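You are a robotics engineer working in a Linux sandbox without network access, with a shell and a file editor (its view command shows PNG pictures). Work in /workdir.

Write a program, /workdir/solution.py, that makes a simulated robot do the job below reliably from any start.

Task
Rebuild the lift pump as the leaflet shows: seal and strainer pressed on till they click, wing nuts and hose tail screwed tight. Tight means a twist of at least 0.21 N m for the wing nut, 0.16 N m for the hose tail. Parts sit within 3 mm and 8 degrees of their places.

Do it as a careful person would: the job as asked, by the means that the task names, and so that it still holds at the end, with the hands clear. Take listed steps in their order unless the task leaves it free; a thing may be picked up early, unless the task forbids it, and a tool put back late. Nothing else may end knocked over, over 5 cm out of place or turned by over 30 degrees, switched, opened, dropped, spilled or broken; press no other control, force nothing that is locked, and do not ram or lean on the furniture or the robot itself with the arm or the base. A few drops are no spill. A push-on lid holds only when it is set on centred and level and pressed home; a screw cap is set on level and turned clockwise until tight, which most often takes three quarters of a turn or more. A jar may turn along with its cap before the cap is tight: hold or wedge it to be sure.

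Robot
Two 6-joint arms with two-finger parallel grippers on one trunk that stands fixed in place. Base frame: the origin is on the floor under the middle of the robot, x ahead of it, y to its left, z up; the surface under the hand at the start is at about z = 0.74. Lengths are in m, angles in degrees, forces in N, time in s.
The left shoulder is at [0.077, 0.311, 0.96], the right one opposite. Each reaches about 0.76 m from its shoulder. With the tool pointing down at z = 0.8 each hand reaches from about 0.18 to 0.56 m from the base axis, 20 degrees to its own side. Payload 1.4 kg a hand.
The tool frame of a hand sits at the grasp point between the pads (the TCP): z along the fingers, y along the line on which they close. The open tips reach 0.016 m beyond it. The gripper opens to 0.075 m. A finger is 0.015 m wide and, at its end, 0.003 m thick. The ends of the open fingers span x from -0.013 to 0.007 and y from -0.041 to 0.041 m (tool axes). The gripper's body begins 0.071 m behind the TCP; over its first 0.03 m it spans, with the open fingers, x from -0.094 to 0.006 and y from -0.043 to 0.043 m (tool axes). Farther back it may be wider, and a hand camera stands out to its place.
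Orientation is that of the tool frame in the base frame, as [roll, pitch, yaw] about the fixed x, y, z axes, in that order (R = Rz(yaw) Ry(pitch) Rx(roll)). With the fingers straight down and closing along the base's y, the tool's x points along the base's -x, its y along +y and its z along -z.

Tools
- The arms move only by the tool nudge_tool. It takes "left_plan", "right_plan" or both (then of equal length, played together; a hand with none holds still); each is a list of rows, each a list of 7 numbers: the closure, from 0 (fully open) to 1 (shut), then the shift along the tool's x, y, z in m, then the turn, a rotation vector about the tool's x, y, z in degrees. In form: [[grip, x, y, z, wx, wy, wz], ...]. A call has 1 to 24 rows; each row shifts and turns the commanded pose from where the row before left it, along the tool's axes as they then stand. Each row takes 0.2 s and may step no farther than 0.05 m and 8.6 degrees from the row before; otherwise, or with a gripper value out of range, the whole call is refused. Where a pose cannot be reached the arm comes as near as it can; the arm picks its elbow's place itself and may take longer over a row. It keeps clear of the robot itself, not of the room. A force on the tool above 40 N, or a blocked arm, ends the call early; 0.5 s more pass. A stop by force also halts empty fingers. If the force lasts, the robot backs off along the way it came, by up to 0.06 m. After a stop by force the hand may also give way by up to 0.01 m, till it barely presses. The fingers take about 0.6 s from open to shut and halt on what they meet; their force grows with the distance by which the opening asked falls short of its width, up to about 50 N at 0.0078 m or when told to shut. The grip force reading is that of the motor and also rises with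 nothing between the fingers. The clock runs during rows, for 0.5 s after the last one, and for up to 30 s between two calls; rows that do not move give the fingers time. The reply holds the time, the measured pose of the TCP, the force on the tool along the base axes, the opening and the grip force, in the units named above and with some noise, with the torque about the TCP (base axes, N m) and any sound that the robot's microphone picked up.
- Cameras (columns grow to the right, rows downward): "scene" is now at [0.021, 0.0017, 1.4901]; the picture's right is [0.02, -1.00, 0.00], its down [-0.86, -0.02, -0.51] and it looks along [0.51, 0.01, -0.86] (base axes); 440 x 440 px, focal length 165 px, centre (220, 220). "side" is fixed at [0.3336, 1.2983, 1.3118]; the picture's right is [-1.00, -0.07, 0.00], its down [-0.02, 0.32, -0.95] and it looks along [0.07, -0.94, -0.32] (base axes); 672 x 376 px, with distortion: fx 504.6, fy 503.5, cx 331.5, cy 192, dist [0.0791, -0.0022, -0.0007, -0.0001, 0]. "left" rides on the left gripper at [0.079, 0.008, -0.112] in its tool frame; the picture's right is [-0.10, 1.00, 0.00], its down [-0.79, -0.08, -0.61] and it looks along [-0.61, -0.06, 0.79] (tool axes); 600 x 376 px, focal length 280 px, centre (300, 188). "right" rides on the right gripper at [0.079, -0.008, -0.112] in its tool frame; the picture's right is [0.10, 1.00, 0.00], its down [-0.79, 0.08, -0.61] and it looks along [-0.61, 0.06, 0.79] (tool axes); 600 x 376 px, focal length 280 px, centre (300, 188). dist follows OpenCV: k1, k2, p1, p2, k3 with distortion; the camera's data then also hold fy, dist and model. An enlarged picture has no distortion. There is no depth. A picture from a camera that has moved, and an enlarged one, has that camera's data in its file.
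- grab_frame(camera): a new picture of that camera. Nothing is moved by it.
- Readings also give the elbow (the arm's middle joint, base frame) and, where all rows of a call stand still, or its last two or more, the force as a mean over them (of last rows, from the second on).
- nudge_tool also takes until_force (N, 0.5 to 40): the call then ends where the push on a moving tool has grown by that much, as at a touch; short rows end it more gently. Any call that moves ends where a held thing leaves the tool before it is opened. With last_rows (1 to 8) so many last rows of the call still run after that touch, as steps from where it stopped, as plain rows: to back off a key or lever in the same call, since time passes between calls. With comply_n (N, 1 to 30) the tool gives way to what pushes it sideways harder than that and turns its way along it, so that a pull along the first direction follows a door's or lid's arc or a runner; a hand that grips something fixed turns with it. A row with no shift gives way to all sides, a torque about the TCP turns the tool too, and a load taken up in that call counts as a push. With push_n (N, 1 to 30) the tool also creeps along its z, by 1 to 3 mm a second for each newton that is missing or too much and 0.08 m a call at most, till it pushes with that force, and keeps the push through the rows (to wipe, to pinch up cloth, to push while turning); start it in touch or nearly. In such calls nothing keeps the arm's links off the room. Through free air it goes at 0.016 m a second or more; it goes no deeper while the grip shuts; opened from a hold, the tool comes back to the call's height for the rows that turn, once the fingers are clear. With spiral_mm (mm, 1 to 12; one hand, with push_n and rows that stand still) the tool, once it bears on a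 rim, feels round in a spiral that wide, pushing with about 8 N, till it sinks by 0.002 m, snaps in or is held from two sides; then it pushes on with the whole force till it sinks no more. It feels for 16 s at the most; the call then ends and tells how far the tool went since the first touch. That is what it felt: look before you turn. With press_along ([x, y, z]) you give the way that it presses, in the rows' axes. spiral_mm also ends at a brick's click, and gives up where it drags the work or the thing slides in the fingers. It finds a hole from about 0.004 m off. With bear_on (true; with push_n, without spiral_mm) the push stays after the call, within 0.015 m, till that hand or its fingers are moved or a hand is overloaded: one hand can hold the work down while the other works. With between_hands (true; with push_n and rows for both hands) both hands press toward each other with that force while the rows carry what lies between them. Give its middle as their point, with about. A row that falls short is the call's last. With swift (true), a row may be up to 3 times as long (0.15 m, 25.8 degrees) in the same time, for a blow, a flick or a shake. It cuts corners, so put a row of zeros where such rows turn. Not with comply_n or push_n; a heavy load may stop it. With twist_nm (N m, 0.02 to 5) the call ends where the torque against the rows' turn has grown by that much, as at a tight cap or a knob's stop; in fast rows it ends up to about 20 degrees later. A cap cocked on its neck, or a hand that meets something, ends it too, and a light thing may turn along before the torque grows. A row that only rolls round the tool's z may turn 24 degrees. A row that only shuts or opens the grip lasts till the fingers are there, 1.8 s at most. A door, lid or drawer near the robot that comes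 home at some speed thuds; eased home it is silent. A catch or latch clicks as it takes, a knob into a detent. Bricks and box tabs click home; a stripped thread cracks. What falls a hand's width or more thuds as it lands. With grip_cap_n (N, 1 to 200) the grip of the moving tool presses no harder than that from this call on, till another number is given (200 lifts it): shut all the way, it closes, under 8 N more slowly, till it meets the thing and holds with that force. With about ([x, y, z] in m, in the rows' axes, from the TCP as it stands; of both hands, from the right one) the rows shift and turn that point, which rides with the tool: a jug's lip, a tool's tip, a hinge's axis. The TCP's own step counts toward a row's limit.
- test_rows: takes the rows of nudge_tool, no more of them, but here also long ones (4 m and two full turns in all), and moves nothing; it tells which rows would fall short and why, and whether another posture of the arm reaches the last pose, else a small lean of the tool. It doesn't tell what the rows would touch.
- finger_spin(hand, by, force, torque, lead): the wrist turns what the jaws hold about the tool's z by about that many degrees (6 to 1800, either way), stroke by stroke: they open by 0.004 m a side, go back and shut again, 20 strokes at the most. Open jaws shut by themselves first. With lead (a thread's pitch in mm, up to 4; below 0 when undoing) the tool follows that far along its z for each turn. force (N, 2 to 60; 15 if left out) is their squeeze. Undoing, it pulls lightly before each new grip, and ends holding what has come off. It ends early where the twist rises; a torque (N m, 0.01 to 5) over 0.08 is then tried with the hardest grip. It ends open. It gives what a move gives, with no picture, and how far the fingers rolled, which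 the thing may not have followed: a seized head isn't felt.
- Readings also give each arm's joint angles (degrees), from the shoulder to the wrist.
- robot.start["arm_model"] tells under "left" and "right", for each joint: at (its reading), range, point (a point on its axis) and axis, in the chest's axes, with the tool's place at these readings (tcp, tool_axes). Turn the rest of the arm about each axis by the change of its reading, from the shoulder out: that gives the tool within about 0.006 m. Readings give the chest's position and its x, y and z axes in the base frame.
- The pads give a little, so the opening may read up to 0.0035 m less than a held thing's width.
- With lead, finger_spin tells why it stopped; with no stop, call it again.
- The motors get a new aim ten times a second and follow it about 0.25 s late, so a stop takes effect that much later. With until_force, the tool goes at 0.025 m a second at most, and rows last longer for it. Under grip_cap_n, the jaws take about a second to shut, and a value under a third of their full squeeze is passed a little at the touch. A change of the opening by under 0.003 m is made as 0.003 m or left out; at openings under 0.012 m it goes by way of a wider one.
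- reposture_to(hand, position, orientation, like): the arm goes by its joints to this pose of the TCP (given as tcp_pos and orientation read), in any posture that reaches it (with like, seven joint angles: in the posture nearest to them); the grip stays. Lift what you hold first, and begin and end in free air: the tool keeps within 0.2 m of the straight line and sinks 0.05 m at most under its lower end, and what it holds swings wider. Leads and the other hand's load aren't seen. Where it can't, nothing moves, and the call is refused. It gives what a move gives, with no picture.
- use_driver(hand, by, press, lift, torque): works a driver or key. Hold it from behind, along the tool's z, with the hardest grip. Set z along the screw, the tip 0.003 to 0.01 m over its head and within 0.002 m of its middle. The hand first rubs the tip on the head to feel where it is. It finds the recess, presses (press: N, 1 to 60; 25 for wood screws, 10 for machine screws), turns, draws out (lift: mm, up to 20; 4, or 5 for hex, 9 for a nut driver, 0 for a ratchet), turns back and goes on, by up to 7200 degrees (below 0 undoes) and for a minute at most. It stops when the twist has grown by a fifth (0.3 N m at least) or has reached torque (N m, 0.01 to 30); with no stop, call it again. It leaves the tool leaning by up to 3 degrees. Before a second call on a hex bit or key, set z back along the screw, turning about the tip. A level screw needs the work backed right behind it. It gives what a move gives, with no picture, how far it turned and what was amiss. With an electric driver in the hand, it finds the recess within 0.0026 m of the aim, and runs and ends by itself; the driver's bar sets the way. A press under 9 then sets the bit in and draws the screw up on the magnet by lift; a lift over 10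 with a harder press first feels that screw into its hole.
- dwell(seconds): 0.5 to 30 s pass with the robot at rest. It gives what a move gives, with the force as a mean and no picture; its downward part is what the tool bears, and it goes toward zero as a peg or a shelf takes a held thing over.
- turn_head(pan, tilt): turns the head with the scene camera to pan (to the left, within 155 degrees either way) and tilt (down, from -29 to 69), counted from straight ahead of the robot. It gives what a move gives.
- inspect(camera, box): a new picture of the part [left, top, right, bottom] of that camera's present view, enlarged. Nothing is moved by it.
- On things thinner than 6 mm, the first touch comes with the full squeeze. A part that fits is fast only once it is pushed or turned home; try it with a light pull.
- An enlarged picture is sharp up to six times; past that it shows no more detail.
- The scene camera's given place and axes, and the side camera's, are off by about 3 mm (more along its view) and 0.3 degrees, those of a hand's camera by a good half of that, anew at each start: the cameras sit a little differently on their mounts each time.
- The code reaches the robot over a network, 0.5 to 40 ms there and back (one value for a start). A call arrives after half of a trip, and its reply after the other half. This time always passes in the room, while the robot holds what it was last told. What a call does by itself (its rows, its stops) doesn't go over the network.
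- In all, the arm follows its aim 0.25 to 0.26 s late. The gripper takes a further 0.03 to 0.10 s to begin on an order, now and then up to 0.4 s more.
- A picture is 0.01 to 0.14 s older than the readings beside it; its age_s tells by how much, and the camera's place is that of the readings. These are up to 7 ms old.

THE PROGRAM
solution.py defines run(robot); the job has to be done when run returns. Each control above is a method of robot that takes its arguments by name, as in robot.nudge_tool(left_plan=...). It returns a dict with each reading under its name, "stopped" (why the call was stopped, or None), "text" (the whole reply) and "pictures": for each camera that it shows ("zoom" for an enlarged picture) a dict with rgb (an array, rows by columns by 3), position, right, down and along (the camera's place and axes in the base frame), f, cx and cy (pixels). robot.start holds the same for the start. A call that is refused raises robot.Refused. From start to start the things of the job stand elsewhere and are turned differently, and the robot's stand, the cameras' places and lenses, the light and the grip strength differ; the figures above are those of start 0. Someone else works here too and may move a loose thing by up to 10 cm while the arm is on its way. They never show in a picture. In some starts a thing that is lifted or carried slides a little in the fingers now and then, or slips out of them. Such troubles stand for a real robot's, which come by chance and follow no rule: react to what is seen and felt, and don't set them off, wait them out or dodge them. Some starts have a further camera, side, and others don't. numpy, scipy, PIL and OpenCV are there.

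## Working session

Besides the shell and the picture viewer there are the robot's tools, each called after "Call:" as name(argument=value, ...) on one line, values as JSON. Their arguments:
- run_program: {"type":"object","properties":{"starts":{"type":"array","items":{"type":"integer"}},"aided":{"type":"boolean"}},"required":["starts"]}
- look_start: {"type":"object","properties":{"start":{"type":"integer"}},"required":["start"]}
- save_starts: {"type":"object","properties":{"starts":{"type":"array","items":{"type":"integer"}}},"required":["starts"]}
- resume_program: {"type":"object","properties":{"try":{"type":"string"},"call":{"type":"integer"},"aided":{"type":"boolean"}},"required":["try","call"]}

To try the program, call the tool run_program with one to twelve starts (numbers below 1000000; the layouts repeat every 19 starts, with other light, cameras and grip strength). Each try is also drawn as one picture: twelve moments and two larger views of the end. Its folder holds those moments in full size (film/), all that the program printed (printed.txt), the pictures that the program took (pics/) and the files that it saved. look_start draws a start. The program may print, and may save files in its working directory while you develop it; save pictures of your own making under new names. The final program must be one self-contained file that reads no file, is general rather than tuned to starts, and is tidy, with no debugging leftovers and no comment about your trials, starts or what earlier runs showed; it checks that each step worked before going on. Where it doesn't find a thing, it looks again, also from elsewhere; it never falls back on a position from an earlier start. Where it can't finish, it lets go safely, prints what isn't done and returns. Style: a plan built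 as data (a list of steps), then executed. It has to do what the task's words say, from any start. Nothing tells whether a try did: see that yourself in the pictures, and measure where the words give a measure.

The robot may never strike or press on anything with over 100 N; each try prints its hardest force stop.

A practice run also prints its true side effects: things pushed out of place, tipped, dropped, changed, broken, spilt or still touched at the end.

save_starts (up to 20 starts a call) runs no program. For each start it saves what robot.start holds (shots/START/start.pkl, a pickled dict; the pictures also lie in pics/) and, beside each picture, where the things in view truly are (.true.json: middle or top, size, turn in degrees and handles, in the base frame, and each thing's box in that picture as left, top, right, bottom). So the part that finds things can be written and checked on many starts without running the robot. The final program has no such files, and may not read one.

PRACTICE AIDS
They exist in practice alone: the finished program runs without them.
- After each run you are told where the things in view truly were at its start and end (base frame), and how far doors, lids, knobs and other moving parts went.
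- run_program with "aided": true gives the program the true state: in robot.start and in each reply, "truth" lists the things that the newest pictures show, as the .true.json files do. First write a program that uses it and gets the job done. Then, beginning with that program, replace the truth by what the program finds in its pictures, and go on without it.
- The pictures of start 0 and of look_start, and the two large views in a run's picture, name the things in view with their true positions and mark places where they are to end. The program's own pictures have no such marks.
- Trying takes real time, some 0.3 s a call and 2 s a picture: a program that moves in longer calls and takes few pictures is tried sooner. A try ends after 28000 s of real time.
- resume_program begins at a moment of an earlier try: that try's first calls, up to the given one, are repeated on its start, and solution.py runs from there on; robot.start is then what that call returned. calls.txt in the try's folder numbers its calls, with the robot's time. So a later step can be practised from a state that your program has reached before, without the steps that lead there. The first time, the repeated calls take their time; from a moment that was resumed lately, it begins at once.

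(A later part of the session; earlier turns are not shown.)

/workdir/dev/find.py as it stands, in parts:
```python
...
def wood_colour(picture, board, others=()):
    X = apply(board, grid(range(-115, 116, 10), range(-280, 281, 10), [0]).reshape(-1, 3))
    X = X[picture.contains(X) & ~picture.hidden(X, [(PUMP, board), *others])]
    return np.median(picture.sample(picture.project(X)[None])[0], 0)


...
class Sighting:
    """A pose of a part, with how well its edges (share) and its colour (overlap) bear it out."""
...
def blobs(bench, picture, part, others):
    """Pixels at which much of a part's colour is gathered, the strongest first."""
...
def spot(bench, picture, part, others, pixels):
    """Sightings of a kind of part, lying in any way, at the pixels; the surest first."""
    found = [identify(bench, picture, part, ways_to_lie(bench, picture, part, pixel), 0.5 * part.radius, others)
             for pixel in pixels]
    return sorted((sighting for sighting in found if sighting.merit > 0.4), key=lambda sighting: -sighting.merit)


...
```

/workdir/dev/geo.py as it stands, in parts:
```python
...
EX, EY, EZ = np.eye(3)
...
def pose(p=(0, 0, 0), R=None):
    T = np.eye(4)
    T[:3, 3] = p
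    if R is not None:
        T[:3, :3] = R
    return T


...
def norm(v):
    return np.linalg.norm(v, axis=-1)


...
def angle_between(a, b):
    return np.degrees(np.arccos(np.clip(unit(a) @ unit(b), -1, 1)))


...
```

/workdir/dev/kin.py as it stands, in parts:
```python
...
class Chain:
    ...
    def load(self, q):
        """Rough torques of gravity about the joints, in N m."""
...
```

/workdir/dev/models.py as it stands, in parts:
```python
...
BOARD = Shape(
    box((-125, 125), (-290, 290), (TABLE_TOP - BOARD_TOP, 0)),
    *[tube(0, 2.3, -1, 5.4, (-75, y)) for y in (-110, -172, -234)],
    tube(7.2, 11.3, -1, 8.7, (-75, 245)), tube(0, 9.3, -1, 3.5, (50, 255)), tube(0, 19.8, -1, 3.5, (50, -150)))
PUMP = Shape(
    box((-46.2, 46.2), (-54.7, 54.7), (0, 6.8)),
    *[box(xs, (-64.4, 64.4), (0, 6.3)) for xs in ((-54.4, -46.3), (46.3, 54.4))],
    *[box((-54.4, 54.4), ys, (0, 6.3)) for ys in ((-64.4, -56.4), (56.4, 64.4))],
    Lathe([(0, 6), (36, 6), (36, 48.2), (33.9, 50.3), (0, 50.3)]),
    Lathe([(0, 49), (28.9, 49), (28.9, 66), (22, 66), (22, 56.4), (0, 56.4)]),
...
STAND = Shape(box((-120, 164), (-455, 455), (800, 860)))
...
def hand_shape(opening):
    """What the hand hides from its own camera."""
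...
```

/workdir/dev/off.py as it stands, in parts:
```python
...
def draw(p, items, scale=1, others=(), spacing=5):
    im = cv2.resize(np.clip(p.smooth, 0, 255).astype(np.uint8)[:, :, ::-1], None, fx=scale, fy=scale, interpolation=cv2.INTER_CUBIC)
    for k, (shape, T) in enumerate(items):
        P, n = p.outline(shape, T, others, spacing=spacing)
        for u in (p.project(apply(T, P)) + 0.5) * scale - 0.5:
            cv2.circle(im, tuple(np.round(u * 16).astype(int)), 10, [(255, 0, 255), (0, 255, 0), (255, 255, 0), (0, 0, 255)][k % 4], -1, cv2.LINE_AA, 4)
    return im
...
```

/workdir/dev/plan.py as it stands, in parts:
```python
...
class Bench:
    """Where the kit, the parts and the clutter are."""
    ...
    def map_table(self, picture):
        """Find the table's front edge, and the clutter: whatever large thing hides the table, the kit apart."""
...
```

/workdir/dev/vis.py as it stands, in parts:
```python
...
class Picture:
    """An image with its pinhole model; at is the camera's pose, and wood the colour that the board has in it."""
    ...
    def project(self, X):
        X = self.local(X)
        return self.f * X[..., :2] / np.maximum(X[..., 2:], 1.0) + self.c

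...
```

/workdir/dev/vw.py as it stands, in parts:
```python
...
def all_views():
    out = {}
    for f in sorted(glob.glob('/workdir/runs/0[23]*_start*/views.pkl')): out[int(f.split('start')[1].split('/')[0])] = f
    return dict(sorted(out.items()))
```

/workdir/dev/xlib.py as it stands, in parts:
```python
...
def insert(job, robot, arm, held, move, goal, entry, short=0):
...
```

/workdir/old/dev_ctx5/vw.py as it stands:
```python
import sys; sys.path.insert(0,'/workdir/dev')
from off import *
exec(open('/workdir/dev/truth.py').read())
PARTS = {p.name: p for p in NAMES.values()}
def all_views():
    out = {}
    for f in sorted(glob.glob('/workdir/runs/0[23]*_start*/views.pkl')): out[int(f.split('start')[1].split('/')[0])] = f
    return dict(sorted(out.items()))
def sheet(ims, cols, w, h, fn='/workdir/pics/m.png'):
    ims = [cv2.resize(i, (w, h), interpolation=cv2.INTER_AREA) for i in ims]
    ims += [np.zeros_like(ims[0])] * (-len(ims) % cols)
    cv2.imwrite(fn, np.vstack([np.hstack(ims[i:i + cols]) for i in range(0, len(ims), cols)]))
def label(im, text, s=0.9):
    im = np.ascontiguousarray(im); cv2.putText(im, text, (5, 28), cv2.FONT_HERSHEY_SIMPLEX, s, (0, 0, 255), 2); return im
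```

```bash
cd /workdir; sed -n 290,540p dev/job.py; cat dev/harness.py dev/truth.py dev/dog.py dev/full.py
```

```text
        spins = np.array([spin(a) for a in range(0, 360, 2)]) if step.twist or held.part.period == 15 else held.part.spins
        T = seat @ spins @ inv(held.T)
        if like is not None:
            return T[turn_between(T, like).argmin()]
        opening = release_opening(held.grasp)
        if step.twist:
            low, high = free_turn(self.bench, arm, seat, inv(held.T), opening)
            return seat @ spin(high - 5) @ inv(held.T) if high - low > 60 else None
        for k in cheapest(self.bench.effort(arm, T)):
            if self.bench.clearance(hand_balls(opening), T[k]) > -1:
                return T[k]

    def feel_in(self, arm, T):
        """Lower the tool past T, stirring it if it is held up on a rim; whether it got there."""
        arm.lower(arm.tool()[2, 3] - T[2, 3] + 3.5)
        for radius in (4, 6, 8):
            if arm.tool()[2, 3] < T[2, 3]:
                break
            ring = [polar(radius, a, -4) for a in range(0, 451, 45)]
            arm.run([arm.joints(shifted(T, d)) for d in [*ring, -5 * EZ]])
        return arm.tool()[2, 3] < T[2, 3]

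    def put_on(self, arm, step):
        """Put the held part on its place and let go; False if it is held so that it cannot go there."""
        def at(height):
            return shifted(T, (height - step.release) * EZ)

        for _ in range(4):
            T = self.fitting_pose(arm, step)
            if T is None:
                return False
            self.travel(arm, at(step.entry + 22))
            for height in (step.entry + 9, step.entry + 3):
                self.sight_kit(arm)
                self.sight_held(arm)
                T = self.fitting_pose(arm, step, like=T)
                (arm.glide if height > step.entry + 5 else arm.settle)(at(height))
            if self.feel_in(arm, at(step.caught)):
                break
            arm.glide(at(step.entry + 22))
        else:
            raise Trouble('the %s does not go on' % step.part.name)
        if step.twist:
            self.start_thread(arm, step, T)
        else:
            arm.lower(arm.tool(arm.aim)[2, 3] - T[2, 3] + 3)
        self.rise(arm, release_opening(arm.held.grasp))
        return True

    def start_thread(self, arm, step, T):
        """Turn the held part on as far as the wrist goes, bearing on it lightly."""
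        seat = self.seat(step, step.release)
        low, _ = free_turn(self.bench, arm, seat, inv(seat) @ T, release_opening(arm.held.grasp))
        sweep = (-low) % 360
        path = [arm.joints(turned(T, seat[:3, 3], -a * EZ)) for a in np.linspace(0, sweep, int(sweep / 12) + 2)[1:]]
        arm.run(arm.ahead(path + arm.lead(-2.5 * EZ)), 2)

    def find_on_seat(self, arm, step):
        """The step's part as the arm's camera sees it on its place, home or not; None if it is not there."""
        part, heights = step.part, np.linspace(step.seat, step.caught, int((step.caught - step.seat) / 6) + 2)
        self.sight_kit(arm)
        picture = arm.look(apply(self.seat(step, heights.mean()), part.middle), part.radius + 14)
        guesses = [self.seat(step, z) @ spin(a) for z in heights for a in (range(0, 180, 10) if part is NUT else [0])]
        others = self.occluders(arm) + [(PUMP, self.bench.board)]
        result = trace(picture, part, guesses, 4, spread((0.4, 0.4, 4), (2, 2, 8)), others)
        off = gap(self.seat(step), result.T)
        if result.share > 0.22 and norm(off[:2]) < 2.5 and angle_between(result.T[:3, 2], EZ) < 12:
            return Thing(part, result.T)

    def height(self, thing):
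        return thing.T[2, 3] - BOARD_TOP

    def has_clicked(self):
        return any(sound in arm.heard for arm in self.arms for sound in ('snap', 'click'))

    def press(self, step, thing, most):
        """Press the part home with two fingertips, ever harder, till it clicks or with the force most."""
        bench, top = self.bench, apply(self.seat(step), 2 * step.part.middle)
        ways = [(arm, tool_pose(top, bearing(top - arm.chain.base[:3, 3]) + turn, tilt) @ pose((-5.5, 0, -16)))
                for arm in self.arms for turn in range(-60, 61, 15) for tilt in range(15, 46, 5)]
        costs = np.array([bench.effort(arm, T) + self.is_parked(arm) for arm, T in ways])
        free = [ways[k] for k, in cheapest(costs, 60) if bench.clearance(hand_balls(step.press), ways[k][1]) > 1]
        if not free:
            raise Trouble('there is no room to press the %s' % step.part.name)
        (arm, T), touch = free[0], self.height(thing) - step.seat
        clear = max(touch, step.entry + BOARD_TOP - top[2])
        self.travel(arm, shifted(T, (clear + 20) * EZ))
        arm.grip(step.press)
        self.sight_kit(arm)
        arm.settle(shifted(T, (clear + 3) * EZ))
        if not self.feel_in(arm, shifted(T, max(touch + 2, clear - 3) * EZ)):
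            raise Trouble('the fingertips do not reach the %s' % step.part.name)
        arm.lower(arm.tool(arm.aim)[2, 3] - T[2, 3] - touch + 5)
        try:
            for force in range(most % 5 + 5, most + 1, 5):
                arm.run([arm.q + arm.lead(-force * EZ)], 0.4)
                if step.click and self.has_clicked():
                    break
        except Stopped:
            pass
        arm.run([arm.q], 0.5)
        self.rise(arm)
        arm.grip(FULL_OPENING - 15)
        return arm

    def screw(self, step, thing):
        """Turn the part tight, stroke by stroke, looking at it before each."""
        seat, ways = self.seat(step), []
        for arm in self.arms:
            for tilt in range(10, 41, 5):
                hold = tool_pose(7.5 * EZ, 0, tilt) @ pose((-3.5, 0, -13))
                low, high = free_turn(self.bench, arm, shifted(seat, 3 * EZ), hold, TURNING_OPENING)
                ways.append((min(high - low, 215) - abs(tilt - 17) - 15 * self.is_parked(arm), arm, hold, low, high))
        _, arm, hold, low, high = max(ways, key=lambda way: way[0])
        if high - low < 70:
            raise Trouble('there is no room to turn the %s' % step.part.name)

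        def tool(yaw, lift=0.0):
            return shifted(seat, (rest + lift) * EZ) @ spin(yaw) @ hold

        def arc(start, end, lift=0.0):
            return [arm.joints(tool(yaw, lift)) for yaw in np.linspace(start, end, int(abs(end - start) / 20) + 2)[1:]]

        rest = least = self.height(thing) - step.seat
        arm.grip(TURNING_OPENING)
        self.travel(arm, tool(high, 30))
        arm.glide(tool(high, 3))
        idle = 0
        while idle < 8:
            thing = self.find_on_seat(arm, step)
            if not thing:
                raise Trouble('the %s is not on its thread' % step.part.name)
            rest = self.height(thing) - step.seat
            idle, least = (0, rest) if rest < least - 0.5 else (idle + 1, least)
            wings = bearing((inv(seat) @ thing.T)[:3, 0])
            start = min(high, high - (high - wings + 15) % 90 + 30) if step.part is NUT else high
            grip = [*arc(high, start), arm.joints(tool(start)), 0]
            turn = list(arc(start, low) + arm.lead(-(2.5 if rest > step.release - step.seat - 1.5 else 0.5) * EZ))
            if rest > 1.9:
                arm.run(arm.ahead(grip + turn), 3, squeeze=30)
            else:
                arm.run(arm.ahead(grip), 3, squeeze=HARD)
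                if self.tighten(arm, step, turn):
                    self.rise(arm, TURNING_OPENING)
                    return arm
            arm.follow([TURNING_OPENING, arm.joints(tool(low, 3)), *arc(low, high, 3)], 3)
        raise Trouble('the %s does not screw down' % step.part.name)

    def tighten(self, arm, step, turn):
        """Make the turn till the twist rises, then in small steps till the wrist bears the step's twist; whether it did."""
        try:
            arm.run(arm.ahead(turn), 2, twist_nm=0.15)
            return False
        except Stopped as stop:
            if 'torque' not in str(stop):
                raise
        T, axis, tight = arm.tool(), self.seat(step)[:3, 3], False
        for angle in np.arange(3, turn_between(T, arm.tool(turn[-1])) + 5, 3.5):
            arm.run([arm.joints(turned(T, axis, -angle * EZ))])
            wound = np.radians((arm.aim - arm.q)[5] - 0.7) * STIFFNESS[5]
            tight = min(wound, arm.twist + 0.1) >= step.twist
            if tight:
                break
        arm.run([arm.q])
        arm.grip(TURNING_OPENING)
        arm.regain()
        return tight

    def bring(self, step):
        """Fetch the step's part, turning it upright on the way if need be, and put it on its place; the arm that did."""
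        for _ in range(6):
            thing = self.locate(step.part)
            move = self.reach_for(thing, step)
            self.take(thing, move)
            if move.direct and self.put_on(move.arm, step):
                return move.arm
            self.set_down(move.arm)
        raise Trouble('the %s does not come into a good grip' % step.part.name)

    def carry_out(self, step, again):
        """One step of the plan; again means that its part may be on its place already."""
        part, thing = step.part, None
        if again:
            arm = self.go_and_see(apply(self.seat(step, step.caught), part.points))
            thing = self.find_on_seat(arm, step)
        if not thing:
            for arm in self.arms:
                arm.heard = ''
            arm = self.bring(step)
            thing = self.find_on_seat(arm, step)
        if thing and step.twist:
            thing = self.find_on_seat(self.screw(step, thing), step)
        for most in (27, 31, 34) if step.press else ():
            if thing and (self.height(thing) > step.seat + 1.5 or step.click and not self.has_clicked()):
                thing = self.find_on_seat(self.press(step, thing, most), step)
        if not thing or self.height(thing) > step.seat + 2.2:
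            raise Trouble('the %s is not home' % part.name)
        self.bench.built.append(thing)
        self.todo.pop(0)

    def get_ready(self, again):
        """Find everything and calibrate both arms; again means with the head turned otherwise."""
        self.bench = None
        self.robot.turn_head(pan=(0, 6, -6)[again % 3], tilt=(60, 55, 65)[again % 3])
        self.survey()
        for arm in self.arms:
            self.calibrate(arm)

    def recover(self):
        """Free both hands, whatever they were at, and park them."""
        for arm in self.arms:
            if self.is_parked(arm) and not arm.held:
                continue
            arm.run([arm.q], 0.5)
            if not arm.held or arm.opening < 3:
                arm.held = None
                arm.grip(min(max(arm.opening + 12, 30), FULL_OPENING))
            if self.bench and self.bench.clearance(self.balls(arm), arm.tool()) < 15:
                self.rise(arm)
            if arm.held:
                self.set_down(arm)
            self.park(arm)

    def persist(self, action):
        """Try an action, which is told how often it has failed, till it succeeds; whether it did."""
        for failures in range(TRIES):
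            try:
                if failures:
                    self.recover()
                action(failures)
                return True
            except (Trouble, self.robot.Refused) as trouble:
                print('Trouble:', trouble)
        return False

    def work(self):
        going = self.persist(self.get_ready)
        while going and self.todo:
            going = self.persist(functools.partial(self.carry_out, self.todo[0]))
        self.persist(lambda failures: self.recover())
        if self.todo:
            print('Not done:', ', '.join(step.part.name for step in self.todo))
        else:
            print('The pump is rebuilt.')


def run(robot):
    Job(robot).work()


# ======================= development harness (not part of the final program)
import pickle, io, time as _time, sys as _sys, traceback as _tb, base64, zlib
np.set_printoptions(precision=2, suppress=True, linewidth=200)
_LOG = open('log.txt', 'w'); _T0 = _time.time(); _N = [0]; _NOW = [0.0]; _CALLS = [0]; _LAST = {}; _DEPTH = [0]
def log(*a):
    print('[%4d %6.1f %4.0f]' % (_CALLS[0], _NOW[0], _time.time() - _T0), ' ' * _DEPTH[0], *a, file=_LOG); _LOG.flush()
def tl(T): return 'p %s yaw %.0f tilt %.0f side %.0f' % (T[:3, 3].round(1), bearing(np.cross(T[:3, 1], EZ)), tool_tilt(T), np.degrees(np.arcsin(T[2, 1])))
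def th(t): return '%s mid %s tilt %.0f yaw %.0f' % (t.part.name, t.middle.round(1), angle_between(t.T[:3, 2], EZ), bearing(t.T[:3, 0]))
def overlay(name, p, items, others=(), extra=None):
    im = np.clip(p.smooth, 0, 255).astype(np.uint8)[:, :, ::-1].copy()
    for k, (shape, T) in enumerate(items):
        P, n = p.outline(shape, T, others, spacing=6)
        for u in p.project(apply(T, P)):
            cv2.circle(im, tuple(np.round(u * 16).astype(int)), 9, [(255, 0, 255), (0, 255, 0), (255, 255, 0), (0, 0, 255)][k % 4], -1, cv2.LINE_AA, 4)
    _N[0] += 1; fn = 'o%03d_%s' % (_N[0], name.replace(' ', '')); cv2.imwrite(fn + '.jpg', im)
    shot = dict(f=p.shot['f'], cx=p.shot['cx'], cy=p.shot['cy'], jpg=cv2.imencode('.jpg', np.clip(p.shot['rgb'], 0, 255).astype(np.uint8)[:, :, ::-1], [1, 96, cv2.IMWRITE_JPEG_SAMPLING_FACTOR, cv2.IMWRITE_JPEG_SAMPLING_FACTOR_444])[1])
    open(fn + '.pkl', 'wb').write(dumps(dict(shot=shot, at=p.at, wood=p.wood, T=[T for _, T in items], extra=extra)))
    return fn
_pi = Picture.__init__
def _pinit(self, shot, at, wood=None):
    _pi(self, shot, at, wood); self.shot = shot
Picture.__init__ = _pinit
class Spy:
    def __init__(self, robot): self._r = robot; self.start = robot.start; self.Refused = robot.Refused; self.truth = robot.start.get('truth')
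    def __getattr__(self, name):
        f = getattr(self._r, name)
        def call(**k):
            r = f(**k); _CALLS[0] += 1; _NOW[0] = r.get('time_s', _NOW[0]); self.last = r
            if r.get('truth'): self.truth = r['truth']
            odd = [l for l in r['text'].split('\n') if not l.startswith(('stops so far', 'time_s', 'left_', 'right_', 'chest', 'head', 'left joints', 'right joints'))]
            if name not in ('grab_frame', 'inspect') and odd or r['stopped'] or r.get('heard'):
                log('   <%s %s> %s' % (name, {a: b for a, b in k.items() if 'plan' not in a and a not in ('position', 'orientation')}, ' | '.join(odd)[:300]))
            return r
        return call
def true_of(robot, part):
    return [((np.array(t['centre']) * 1000).round(0).tolist(), t['yaw'], t['tilt']) for t in robot.truth or [] if NAMES.get(t['name']) is part]
def _keep(name):
    f = globals()[name]
    def g(*a, **k):
        _LAST[name] = r = f(*a, **k); _LAST.setdefault('all' + name, []).append(r); del _LAST['all' + name][:-4]; return r
    globals()[name] = g
for _n in ('fit', 'identify', 'trace', 'overview'): _keep(_n)
def _wrap(cls, name, before=None, after=None):
    f = getattr(cls, name)
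    def g(self, *a, **k):
        ctx = before(self, *a, **k) if before else None
        _DEPTH[0] += 1
        try: r = f(self, *a, **k)
        except Exception as e:
            _DEPTH[0] -= 1
            if not getattr(e, 'logged', 0): e.logged = 1; log('!!', name, type(e).__name__, e)
            if name == 'sight_held' and 'oddly' in str(e): after(self, None, ctx, *a, **k)
            raise
        _DEPTH[0] -= 1
        if after: after(self, r, ctx, *a, **k)
        return r
    setattr(cls, name, g)
_wrap(Arm, 'look', None, lambda s, r, c, *a, **k: _LAST.update(pic=r))
_wrap(Arm, 'learn', lambda s, *a, **k: s.tool(), lambda s, r, c, pics, shape, T, place, others=(), **k: log('learn', s.hand, r, '%.2f n%d' % (_LAST['fit'].share, _LAST['fit'].count), gap(c, s.tool()), 'q3 %.0f' % s.q[2], overlay('learn', pics[-1].but(at=place(s.error)), [(shape, T)], others) if not r or norm(gap(c, s.tool())[:3]) > 2.5 else ''))
_wrap(Arm, 'settle', lambda s, *a, **k: _CALLS[0], lambda s, r, c, T, *a, **k: log('settle', gap(T, s.tool()), 'tries', _CALLS[0] - c))
_wrap(Arm, 'grip', None, lambda s, r, c, o, *a, **k: log('grip', s.hand, '%.1f -> %.1f' % (o, s.opening)) if o < 13 else None)
_wrap(Crew, 'travel', lambda s, arm, T: log('travel', arm.hand, tl(T)))
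def _surveyed(s, r, c):
    log('SURVEY board', s.bench.board[:3, 3], '%.1f' % bearing(s.bench.board[:3, 0]), overlay('survey', _LAST['overview'], [(t.part.shape, t.T) for t in s.bench.loose]))
    for t in s.bench.loose: log('    ', th(t))
    log('    runners-up', [(t.part.name, t.middle.round()) for t in s.runners_up])
_wrap(Crew, 'survey', None, _surveyed)
def _sighted(s, r, c, arm, thing, reach, anyhow=False):
    log('sight', r, th(thing), 'moved', gap(c, thing.T), [('%.2f/%.2f/%.2f' % (x.share, x.overlap, x.score)) for x in _LAST['allidentify'][-1 - anyhow:]], true_of(s.robot, thing.part) if anyhow else '',
        overlay('sight' + thing.part.name, _LAST['pic'], [(thing.part.shape, thing.T)], s.occluders(arm), dict(bench=s.bench, part=thing.part, T=c, tool=arm.tool(), opening=arm.opening) if anyhow or not r else None))
_wrap(Crew, 'sight', lambda s, arm, thing, *a, **k: thing.T, _sighted)
def _held(s, r, c, arm, *a, **k):
    h = arm.held
    log('held', h.part.name, '%.2f' % _LAST['trace'].share, gap(c, h.T), 'open %.1f' % arm.opening, 'world', th(Thing(h.part, arm.tool() @ h.T)), true_of(s.robot, h.part) if a else '', overlay('held' + h.part.name, _LAST['pic'].but(at=arm.mount()), [(h.part.shape, h.T)], [(hand_shape(arm.opening), np.eye(4))], dict(before=c, opening=arm.opening, grasp=h.grasp)))
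_wrap(Crew, 'sight_held', lambda s, arm, *a, **k: arm.held.T, _held)
_wrap(Crew, 'locate', lambda s, part: log('LOCATE', part.name))
_choose = choose
def choose(bench, arms, thing, *a, **k):
    t = _time.time(); m = _choose(bench, arms, thing, *a, **k)
    log('choose', m.arm.hand, tl(m.start), 'w', m.grasp.width, 'spot', m.grasp.spot, 'direct', m.direct, '%.1fs' % (_time.time() - t)); return m
_wrap(Job, 'take', lambda s, thing, move: log('TAKE', th(thing)))
_wrap(Job, 'set_down', lambda s, arm: log('SET DOWN'), lambda s, r, c, arm: log('set down', th(s.bench.loose[0])))
_wrap(Job, 'put_on', lambda s, arm, step: log('PUT ON'))
_wrap(Job, 'feel_in', lambda s, *a: _CALLS[0], lambda s, r, c, arm, T: log('feel_in', r, gap(T, arm.tool())[:3], 'calls', _CALLS[0] - c, 'F', s.robot.last[arm.hand + '_wrist_force']))
_wrap(Job, 'start_thread', None, lambda s, r, c, arm, step, T: log('started', tl(T), '->', tl(arm.tool()), 'z %.1f' % ((arm.tool() @ arm.held.T)[2, 3] - BOARD_TOP)))
_wrap(Job, 'find_on_seat', None, lambda s, r, c, arm, step: log('on seat', step.part.name, bool(r), '%.2f' % _LAST['trace'].share, gap(s.seat(step), _LAST['trace'].T), tl(arm.tool())[-26:], [t for t in true_of(s.robot, step.part) if norm(np.array(t[0]) - s.seat(step)[:3, 3]) < 30], overlay('seat', _LAST['pic'], [(step.part.shape, _LAST['trace'].T)], s.occluders(arm) + [(PUMP, s.bench.board)])))
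_wrap(Job, 'press', lambda s, step, thing, most: log('PRESS', most), lambda s, r, c, *a: log('pressed', r.heard))
_wrap(Job, 'screw', lambda s, step, thing: log('SCREW'))
_wrap(Job, 'tighten', lambda s, *a: _LAST.update(tight=1), lambda s, r, c, *a: (_LAST.update(tight=0), log('tighten', r)))
_wrap(Arm, 'run', None, lambda s, r, c, *a, **k: log('   lag %.2f twist %.2f open %.1f' % ((s.aim - s.q)[5], s.twist, s.opening)) if _LAST.get('tight') else None)
_wrap(Job, 'recover', lambda s: (_LAST.update(tight=0), log('RECOVER')))
def _step(s, step, again):
    log('STEP', 10 - len(s.todo), step.part.name, 'again', again); checkpoint(s, '%d_%d' % (10 - len(s.todo), again))
_wrap(Job, 'carry_out', _step)
class _P(pickle.Pickler):
    def persistent_id(self, o):
        if isinstance(o, Spy): return ('robot',)
        if isinstance(o, Part): return ('part', PARTS.index(o))
        if isinstance(o, Grasp): return ('grasp', PARTS.index(o.part), o.part.grasps.index(o))
        if isinstance(o, Step): return ('step', [x is o for x in PLAN].index(True))
        if isinstance(o, type) and globals().get(o.__name__) is o and o.__module__ == Job.__module__: return ('class', o.__name__)
        if isinstance(o, np.ndarray) and o.ndim == 3 and o.size > 3e5: return ('zeros', o.shape)
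def dumps(o):
    b = io.BytesIO(); _P(b).dump(o); return b.getvalue()
def checkpoint(job, name):
    open('ck_%s.pkl' % name, 'wb').write(dumps(dict(calls=_CALLS[0], job=job)))
def dev_run(robot, main, seconds):
    dog = watchdog(seconds); robot = Spy(robot)
    try:
        if BLOB:
            st = loads(zlib.decompress(base64.b64decode(BLOB)), robot); _CALLS[0] = st['calls']; job = st['job']
            job.get_ready = lambda again: None
        else: job = Job(robot)
        main(job)
    except Exception: log(_tb.format_exc()); print(_tb.format_exc()[-600:])
    log('END'); dog.cancel()

NAMES = {'shaft seal': SEAL, 'pump impeller': IMPELLER, 'pump gasket': GASKET, 'pump cover': COVER, 'wing nut': NUT, 'inlet strainer': STRAINER, 'valve poppet': POPPET, 'hose tail': TAIL}
import pickle, io
def loads(b, robot=None):
    class U(pickle.Unpickler):
        def persistent_load(self, p):
            k = p[0]
            return robot if k == 'robot' else PARTS[p[1]] if k == 'part' else PARTS[p[1]].grasps[p[2]] if k == 'grasp' else PLAN[p[1]] if k == 'step' else globals()[p[1]] if k == 'class' else np.zeros(p[1], np.uint8)
    return U(io.BytesIO(b)).load()


import os as _os, threading as _th, faulthandler as _fh, sys as _sys
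def watchdog(seconds):
    def bite():
        print('WATCHDOG'); _sys.stdout.flush()
        _fh.dump_traceback(open('watchdog.txt', 'w')); _os._exit(3)
    t = _th.Timer(seconds, bite); t.daemon = True; t.start()
    return t
def run(robot): dev_run(robot, Job.work, 5400)
```

```bash
cd /workdir; cat dev/off.py dev/vw.py; cat t42.py t43.py
```

```text
# offline helpers
import pickle, sys, json, glob, time, os
sys.path.insert(0, '/workdir/dev')
for _f in ('geo', 'vis', 'kin', 'models', 'arm', 'plan', 'find', 'job', 'truth'):
    if os.path.exists(f'/workdir/dev/{_f}.py'): exec(compile(open(f'/workdir/dev/{_f}.py').read(), f'/workdir/dev/{_f}.py', 'exec'))
from mont import mont
np.set_printoptions(precision=2, suppress=True, linewidth=170)
def draw(p, items, scale=1, others=(), spacing=5):
    im = cv2.resize(np.clip(p.smooth, 0, 255).astype(np.uint8)[:, :, ::-1], None, fx=scale, fy=scale, interpolation=cv2.INTER_CUBIC)
    for k, (shape, T) in enumerate(items):
        P, n = p.outline(shape, T, others, spacing=spacing)
        for u in (p.project(apply(T, P)) + 0.5) * scale - 0.5:
            cv2.circle(im, tuple(np.round(u * 16).astype(int)), 10, [(255, 0, 255), (0, 255, 0), (255, 255, 0), (0, 0, 255)][k % 4], -1, cv2.LINE_AA, 4)
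    return im
def all_edges(shape, eye, step):
    return np.vstack([s.edges(eye, step)[0] for s in shape.solids])
def fit_params(make, par, groups, free, sigma=1.0, rounds=(6, 4, 3, 2, 2), verbose=True):
    """groups: list of dict(pics, T, others, mean, cov). Joint GN on poses and shape parameters."""
    from scipy.spatial import cKDTree
    par = dict(par); p0 = dict(par); m = len(free)
    for reach in rounds:
        shape = make(**par)
        pert = [make(**{**par, k: par[k] + 1e-4}) for k in free]
        H = np.eye(m) / sigma ** 2; g = np.array([p0[k] - par[k] for k in free]) / sigma ** 2
        back = []; ag = 0; n_all = 0
        for G in groups:
            T = G['T']; A = np.zeros((6 + m, 6 + m)); b = np.zeros(6 + m)
            for p in G['pics']:
                P, n = p.outline(shape, T, G.get('others', ()), spacing=4)
                if len(P) < 5: continue
                eye = (inv(T) @ p.at)[:3, 3]; step = max(0.4, 4 * norm(eye) / p.f)
                E0 = all_edges(shape, eye, step); idx = cKDTree(E0).query(P)[1]
                X = apply(T, P); uv = p.project(X); C = p.local(X)
                off, st = p.edges_near(uv, n, reach + 1)
                w = np.tanh(st / 2) ** 2 / (1 + (off / (0.45 * reach)) ** 2) ** 2
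                bi = w.argmax(1)[:, None]; miss = np.take_along_axis(off, bi, 1)[:, 0]; w = np.take_along_axis(w, bi, 1)[:, 0]
                gg = (p.f / C[:, 2:] * np.c_[n, -(n * C[:, :2]).sum(1) / C[:, 2]]) @ p.at[:3, :3].T
                Js = []
                for s in pert:
                    E1 = all_edges(s, eye, step)
                    d = (E1[idx] - P) if len(E1) == len(E0) else E1[cKDTree(E1).query(P)[1]] - P
                    d[norm(d) > 0.01] = 0
                    Js.append(((d @ T[:3, :3].T) * gg).sum(1) / 1e-4)
                J = np.c_[gg, np.radians(np.cross(X - T[:3, 3], gg)), np.array(Js).T]
                A += (J.T * w) @ J; b += (J.T * w) @ miss; ag += w.sum(); n_all += len(w)
            pr = np.linalg.inv(G['cov']) if 'cov' in G else np.eye(6) * 0.01
            A[:6, :6] += pr
            if 'mean' in G: b[:6] += pr @ gap(T, G['mean'])
            Ai = np.linalg.inv(A[:6, :6])
            H += A[6:, 6:] - A[6:, :6] @ Ai @ A[:6, 6:]; g += b[6:] - A[6:, :6] @ Ai @ b[:6]
            back.append((G, Ai, A[:6, 6:], b[:6]))
        d = np.linalg.solve(H, g)
        for k, x in zip(free, d): par[k] += x
        for G, Ai, B, b in back: G['T'] = moved(G['T'], Ai @ (b - B @ d))
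    if verbose:
        sd = np.sqrt(np.diag(np.linalg.inv(H)))
        print('share %.3f' % (ag / n_all), ', '.join(f'{k}={par[k]:.2f}' + (f'(±{s:.2f})' if s > 0.1 else '') for k, s in zip(free, sd)))
    return par

def load_pic(fn):
    d = loads(open(fn, 'rb').read()); d['shot']['rgb'] = cv2.imdecode(d['shot']['jpg'], 1)[:, :, ::-1].copy()
    return Picture(d['shot'], d['at'], d['wood']), d
def sheet(ims, cols, w, h, fn='/workdir/pics/m.png'):
    ims = [cv2.resize(i, (w, h), interpolation=cv2.INTER_AREA) for i in ims]
    ims += [np.zeros_like(ims[0])] * (-len(ims) % cols)
    cv2.imwrite(fn, np.vstack([np.hstack(ims[i:i + cols]) for i in range(0, len(ims), cols)]))
def label(im, text, s=0.9):
    im = np.ascontiguousarray(im); cv2.putText(im, text, (5, 28), cv2.FONT_HERSHEY_SIMPLEX, s, (0, 0, 255), 2); return im
import sys; sys.path.insert(0,'/workdir/dev')
from off import *
BYNAME = {p.name: p for p in PARTS}
def all_views():
    out = {}
    for f in sorted(glob.glob('/workdir/runs/0[23]*_start*/views.pkl')): out[int(f.split('start')[1].split('/')[0])] = f
    return dict(sorted(out.items()))
import sys; sys.path.insert(0,'/workdir/dev')
from vw import *
from sc import mosaic
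ims = []; STATES = {}
def survey(bench, p):
    others = [(PUMP, bench.board), (STAND, np.eye(4))]
    out = []
    for part, n in ((COVER, 1), (GASKET, 1), (IMPELLER, 1), (STRAINER, 1), (TAIL, 1), (POPPET, 1), (SEAL, 1), (NUT, 3)):
        t0 = time.time()
        found = spot(bench, p, part, others, blobs(bench, p, part, others)[:n + 2])
        for k, s in enumerate(found):
            out.append((part, s, k < n, time.time() - t0))
        others += [(part.shape, s.T) for s in found[:n]]
    return out
for i in [int(a) for a in sys.argv[1].split(',')]:
    if i < 19:
        p, truth = mosaic(i); T = find_board(p, []); L = upright(T); L[2, 3] = BOARD_TOP; p = p.but(at=L @ inv(T) @ p.at)
    else:
        D = pickle.load(open(all_views()[i], 'rb')); L = D['board']; p = Picture(D['scene']['shot'], D['scene']['at']); truth = D['truth']
    bench = Bench(L); p.wood = wood_colour(p, L); bench.map_table(p)
    out = survey(bench, p)
    print('==', i, L[:3, 3])
    for part, s, kept, t in out:
        m = apply(s.T, part.middle)
        c = [(norm(np.array(x['centre']) * 1000 - m), x) for x in truth if NAMES.get(x['name']) is part]
        d, x = min(c, key=lambda a: a[0]) if c else (999, dict(tilt=-1))
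        if kept and (d > 14 or abs(angle_between(s.T[:3, 2], EZ) - x['tilt']) > 12 or s.merit < 0.9) or not kept and d < 25: print('  %-9s %s sh %.2f ov %.2f sc %.2f d %3.0f tilt %3.0f/%3d %.1fs' % (part.name, '*' if kept else ' ', s.share, s.overlap, s.score, d, angle_between(s.T[:3, 2], EZ), x['tilt'], t), '<<<' if d > 16 or not kept else '')
        elif not kept and s.merit > 0.8: print('      (false %s sh %.2f ov %.2f)' % (part.name, s.share, s.overlap))
    im = draw(p, [(part.shape, s.T) for part, s, kept, t in out if kept])
    edge = bench.MAP[np.abs(bench.open_ground) < 6]
    for u in p.project(edge): cv2.circle(im, tuple(u.astype(int)), 2, (0, 0, 255), -1)
    for u in p.project(bench.MAP[(bench.table > 0.5) & (np.roll(bench.table, 1, 0) < 0.5)]): cv2.circle(im, tuple(u.astype(int)), 2, (255, 0, 0), -1)
    ims.append(im)
    print('  found', sum(k for _, _, k, _ in out), 'time %.0f' % sum({id(p): t for p, _, _, t in out}.values()))
    STATES[i] = dict(board=L, loose=[(PARTS.index(part), s.T) for part, s, kept, t in out if kept], table=bench.table, open_ground=bench.open_ground)
sheet(ims, 3, 640, 400, '/workdir/pics/m%s.png' % sys.argv[2]); pickle.dump(STATES, open('/workdir/states%s.pkl' % sys.argv[2], 'wb'))
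import sys; sys.path.insert(0,'/workdir/dev')
from vw import *
import collections
st = collections.defaultdict(list); ims = []
for s, f in all_views().items():
    D = pickle.load(open(f, 'rb')); bench = Bench(D['board'])
    sc = Picture(D['scene']['shot'], D['scene']['at']); sc.wood = wood_colour(sc, bench.board); bench.map_clutter(sc)
    wood = {c['hand']: wood_colour(Picture(c['shot'], c['at']), D['board'], [(hand_shape(75), c['tool'])]) for c in D['cal']}
    for v in D['views']:
        part = PARTS[v['part']]
        if part not in (SEAL, IMPELLER, COVER, NUT): continue
        for cam, p in (('hand', Picture(v['shot'], v['at'], wood[v['hand']])), ('scene', sc)):
            if cam == 'scene' and not v['first']: continue
            others = [(hand_shape(75), v['tool'])] * (cam == 'hand') + [(PUMP, D['board']), (Shape(STAND), np.eye(4))]
            r = identify(bench, p, part, ways_to_lie(bench, p, part, p.project(v['m'])), 10, others)
            uv, ins = p.silhouette(part, r.T); c = p.sample(uv[ins][None])[0]
            L = np.log((c[:, 1] + 4) / (p.wood[1] + 4))
            if r.share > 0.3: st[part.name, cam].append(np.percentile(L, (10, 50, 90)))
            if part is IMPELLER and cam == 'hand':
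                q = p.cut(apply(r.T, (0, 0, 15)), 7); ims.append(cv2.resize(np.clip(q.smooth, 0, 255).astype(np.uint8)[:, :, ::-1], (260, 260)))
for k, v in sorted(st.items()):
    v = np.array(v); print(k, len(v), v.mean(0), 'median range', v[:, 1].min().round(2), v[:, 1].max().round(2))
sheet(ims, 7, 260, 260)
```

```bash
cd /workdir; cat t41.py; cat dev/sc.py; ls runs | tr '\n' ' '; python3 - <<'E'
import sys; sys.path.insert(0,'/workdir/dev')
from vw import *
print(all_views())
D=pickle.load(open(list(all_views().values())[0],'rb')); print(D.keys(), D['views'][0].keys(), len(D['views']))
E
```

```text
import sys; sys.path.insert(0,'/workdir/dev')
from vw import *
ims = []
which = sys.argv[1].split(',')
for s, f in all_views().items():
    if len(sys.argv) > 2 and str(s) not in sys.argv[2].split(','): continue
    D = pickle.load(open(f, 'rb')); bench = Bench(D['board'])
    sc = Picture(D['scene']['shot'], D['scene']['at']); sc.wood = wood_colour(sc, bench.board); bench.map_clutter(sc)
    wood = {c['hand']: wood_colour(Picture(c['shot'], c['at']), D['board'], [(hand_shape(75), c['tool'])]) for c in D['cal']}
    for v in D['views']:
        part = PARTS[v['part']]
        if part.name.split()[-1] not in which: continue
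        p = Picture(v['shot'], v['at'], wood[v['hand']]); others = [(hand_shape(75), v['tool']), (PUMP, D['board']), (Shape(STAND), np.eye(4))]
        t0 = time.time(); r = (spot(bench, p, part, others, 1) + [Sighting(pose(v['m']))])[0]
        im = draw(p, [(part.shape, r.T)], 1, others + [(BOARD, bench.board)])
        L = likeness(bench, p.shrunk(4), part, others); im[-94:, -112 - 94:-112] = (L[:, 28:122, None] * 255)
        im = label(im[:, 112:-112], '%d %.2f %.2f %.0f/%d' % (s, r.share, r.overlap, angle_between(r.T[:3, 2], EZ), v['truth']['tilt']))
        cv2.putText(im, '%s %.1fs' % ((apply(r.T, part.middle) - v['m']).round(0), time.time() - t0), (5, 60), 0, 0.8, (255, 255, 255), 2); ims.append(im)
sheet(ims, 9, 215, 215)
import sys; sys.path.insert(0,'/workdir/dev')
from off import *
def scene_data(i):
    d = '021' if i == 8 or i >= 10 else '020'
    return pickle.load(open(f'/workdir/runs/{d}_start{i}/scene.pkl', 'rb'))
def mosaic(i):
    D = scene_data(i); w = D['wide']
    rgb = cv2.resize(w['rgb'], None, fx=5, fy=5, interpolation=cv2.INTER_CUBIC)
    for bx, s in D['tiles']:
        g = w['rgb'][bx[1]:bx[3], bx[0]:bx[2]].mean((0,1)) / s['rgb'].mean((0,1))
        rgb[5*bx[1]:5*bx[3], 5*bx[0]:5*bx[2]] = np.clip(cv2.resize(s['rgb'], (365, 365), interpolation=cv2.INTER_AREA) * g, 0, 255)
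    b = np.array([t[0] for t in D['tiles']]); lo = b[:, :2].min(0); hi = b[:, 2:].max(0)
    shot = dict(rgb=rgb[5*lo[1]:5*hi[1], 5*lo[0]:5*hi[0]], f=5*w['f'], cx=5*(w['cx']-lo[0]), cy=5*(w['cy']-lo[1]))
    return Picture(shot, camera_pose(w)), D['truth']
002_start0 003_start0 004_start0 005_start16 006_start0 007_start0 007_start19 007_start8 008_start0 009_start6 010_start6 011_start6 012_start6 013_start6 014_start6 015_start6 016_start6 017_start6 018_start6 019_start6 020_start0 020_start1 020_start2 020_start3 020_start4 020_start5 020_start6 020_start7 020_start8 020_start9 021_start10 021_start11 021_start12 021_start13 021_start14 021_start15 021_start16 021_start17 021_start18 021_start8 022_start19 022_start20 022_start21 022_start22 025_start21 026_start21 027_start21 027_start23 027_start24 027_start25 {19: '/workdir/runs/022_start19/views.pkl', 20: '/workdir/runs/022_start20/views.pkl', 21: '/workdir/runs/027_start21/views.pkl', 22: '/workdir/runs/022_start22/views.pkl', 23: '/workdir/runs/027_start23/views.pkl', 24: '/workdir/runs/027_start24/views.pkl', 25: '/workdir/runs/027_start25/views.pkl'}
dict_keys(['scene', 'board', 'truth', 'views', 'cal', 'off']) dict_keys(['part', 'm', 'truth', 'shot', 'at', 'tool', 'hand', 'first']) 17
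```

View /workdir/pics/mb.png

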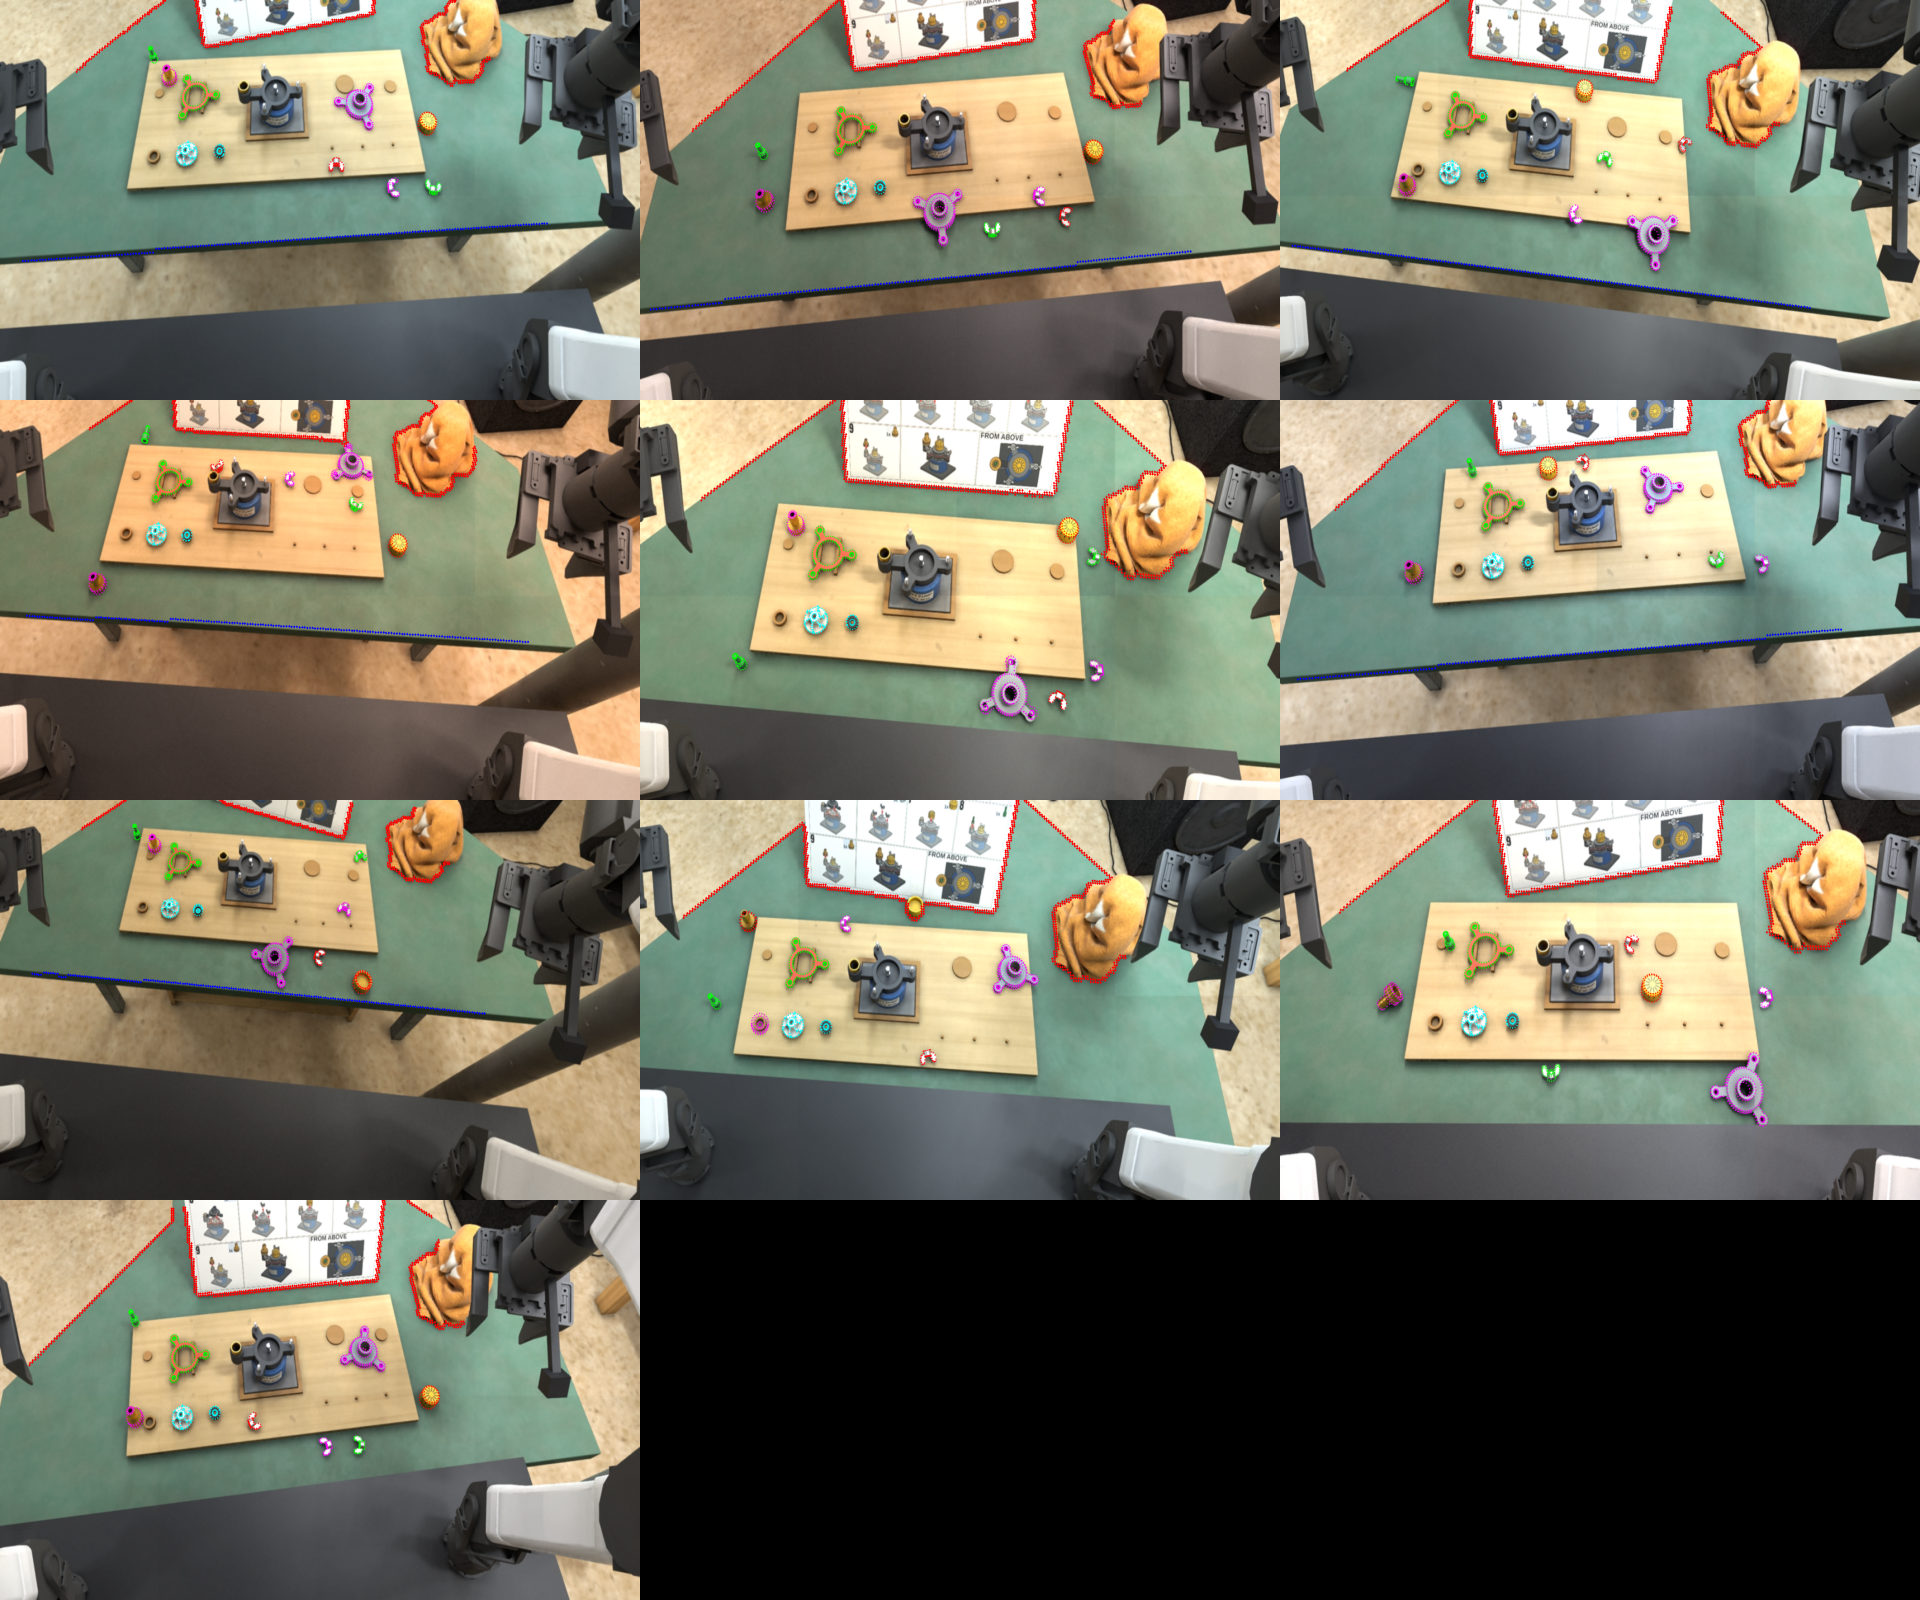

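```bash
cd /workdir; cat > t41.py <<'E'
import sys; sys.path.insert(0,'/workdir/dev')
from vw import *
ims = []
pairs = [a.split(':') for a in sys.argv[1].split(',')]
short = {p.name.split()[-1]: p for p in PARTS}
for true, test in pairs:
  out = []
  for s, f in all_views().items():
    D = pickle.load(open(f, 'rb')); bench = Bench(D['board'])
    sc = Picture(D['scene']['shot'], D['scene']['at']); sc.wood = wood_colour(sc, bench.board); bench.map_table(sc)
    wood = {c['hand']: wood_colour(Picture(c['shot'], c['at']), D['board'], [(hand_shape(75), c['tool'])]) for c in D['cal']}
    for v in D['views']:
        if PARTS[v['part']] is not short[true]: continue
        part = short[test]
        p = Picture(v['shot'], v['at'], wood[v['hand']]); others = [(hand_shape(75), v['tool']), (PUMP, D['board']), (STAND, np.eye(4))]
        px = sorted(blobs(bench, p, part, others)[:3], key=lambda uv: norm(uv - p.project(v['m'])))
        t0 = time.time(); r = (spot(bench, p, part, others, px[:1]) + [Sighting(pose(v['m']))])[0]
        im = draw(p, [(part.shape, r.T)], 1, others + [(BOARD, bench.board)])
        im = label(im[:, 112:-112], '%d %.2f %.2f %.0f/%d' % (s, r.share, r.overlap, angle_between(r.T[:3, 2], EZ), v['truth']['tilt']))
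        ims.append(im); out.append('%.2f/%.2f/%.2f t%.0f/%d' % (r.share, r.overlap, r.score, angle_between(r.T[:3, 2], EZ), v['truth']['tilt']))
  print(true, 'as', test, ' | '.join(out))
sheet(ims, 9, 215, 215)
E
OMP_NUM_THREADS=1 python3 t41.py seal:seal,strainer:strainer,tail:strainer,tail:tail,strainer:tail,seal:nut,nut:seal,impeller:nut
```

```text
Traceback (most recent call last):
  File "/workdir/t41.py", line 13, in <module>
    if PARTS[v['part']] is not short[true]: continue
       ~~~~~^^^^^^^^^^^
TypeError: tuple indices must be integers or slices, not str
```

```bash
cd /workdir; python3 - <<'E'
import sys; sys.path.insert(0,'/workdir/dev')
from vw import *
for s,f in all_views().items():
    D=pickle.load(open(f,'rb')); print(s,[v['part'] for v in D['views']])
E
```

```text
19 ['strainer', 'strainer', 'wing nut', 'wing nut', 'wing nut', 'wing nut', 'wing nut', 'cover', 'cover', 'seal', 'gasket', 'impeller', 'impeller', 'poppet', 'poppet', 'hose tail', 'hose tail']
20 ['cover', 'cover', 'strainer', 'strainer', 'wing nut', 'wing nut', 'wing nut', 'wing nut', 'wing nut', 'wing nut', 'seal', 'gasket', 'impeller', 'impeller', 'hose tail', 'hose tail', 'poppet', 'poppet']
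21 ['wing nut', 'wing nut', 'cover', 'cover', 'strainer', 'strainer', 'wing nut', 'wing nut', 'seal', 'wing nut', 'wing nut', 'gasket', 'impeller', 'impeller', 'poppet', 'poppet', 'hose tail', 'hose tail']
22 ['wing nut', 'wing nut', 'wing nut', 'wing nut', 'strainer', 'strainer', 'wing nut', 'cover', 'cover', 'seal', 'gasket', 'impeller', 'impeller', 'poppet', 'poppet', 'hose tail', 'hose tail']
23 ['wing nut', 'wing nut', 'wing nut', 'wing nut', 'wing nut', 'wing nut', 'strainer', 'strainer', 'cover', 'cover', 'seal', 'gasket', 'impeller', 'impeller', 'poppet', 'poppet', 'hose tail', 'hose tail']
24 ['cover', 'cover', 'wing nut', 'wing nut', 'wing nut', 'wing nut', 'wing nut', 'wing nut', 'strainer', 'strainer', 'seal', 'gasket', 'impeller', 'impeller', 'poppet', 'poppet', 'hose tail', 'hose tail']
25 ['cover', 'cover', 'wing nut', 'wing nut', 'wing nut', 'wing nut', 'strainer', 'strainer', 'seal', 'wing nut', 'wing nut', 'gasket', 'impeller', 'impeller', 'hose tail', 'hose tail', 'poppet', 'poppet']
```

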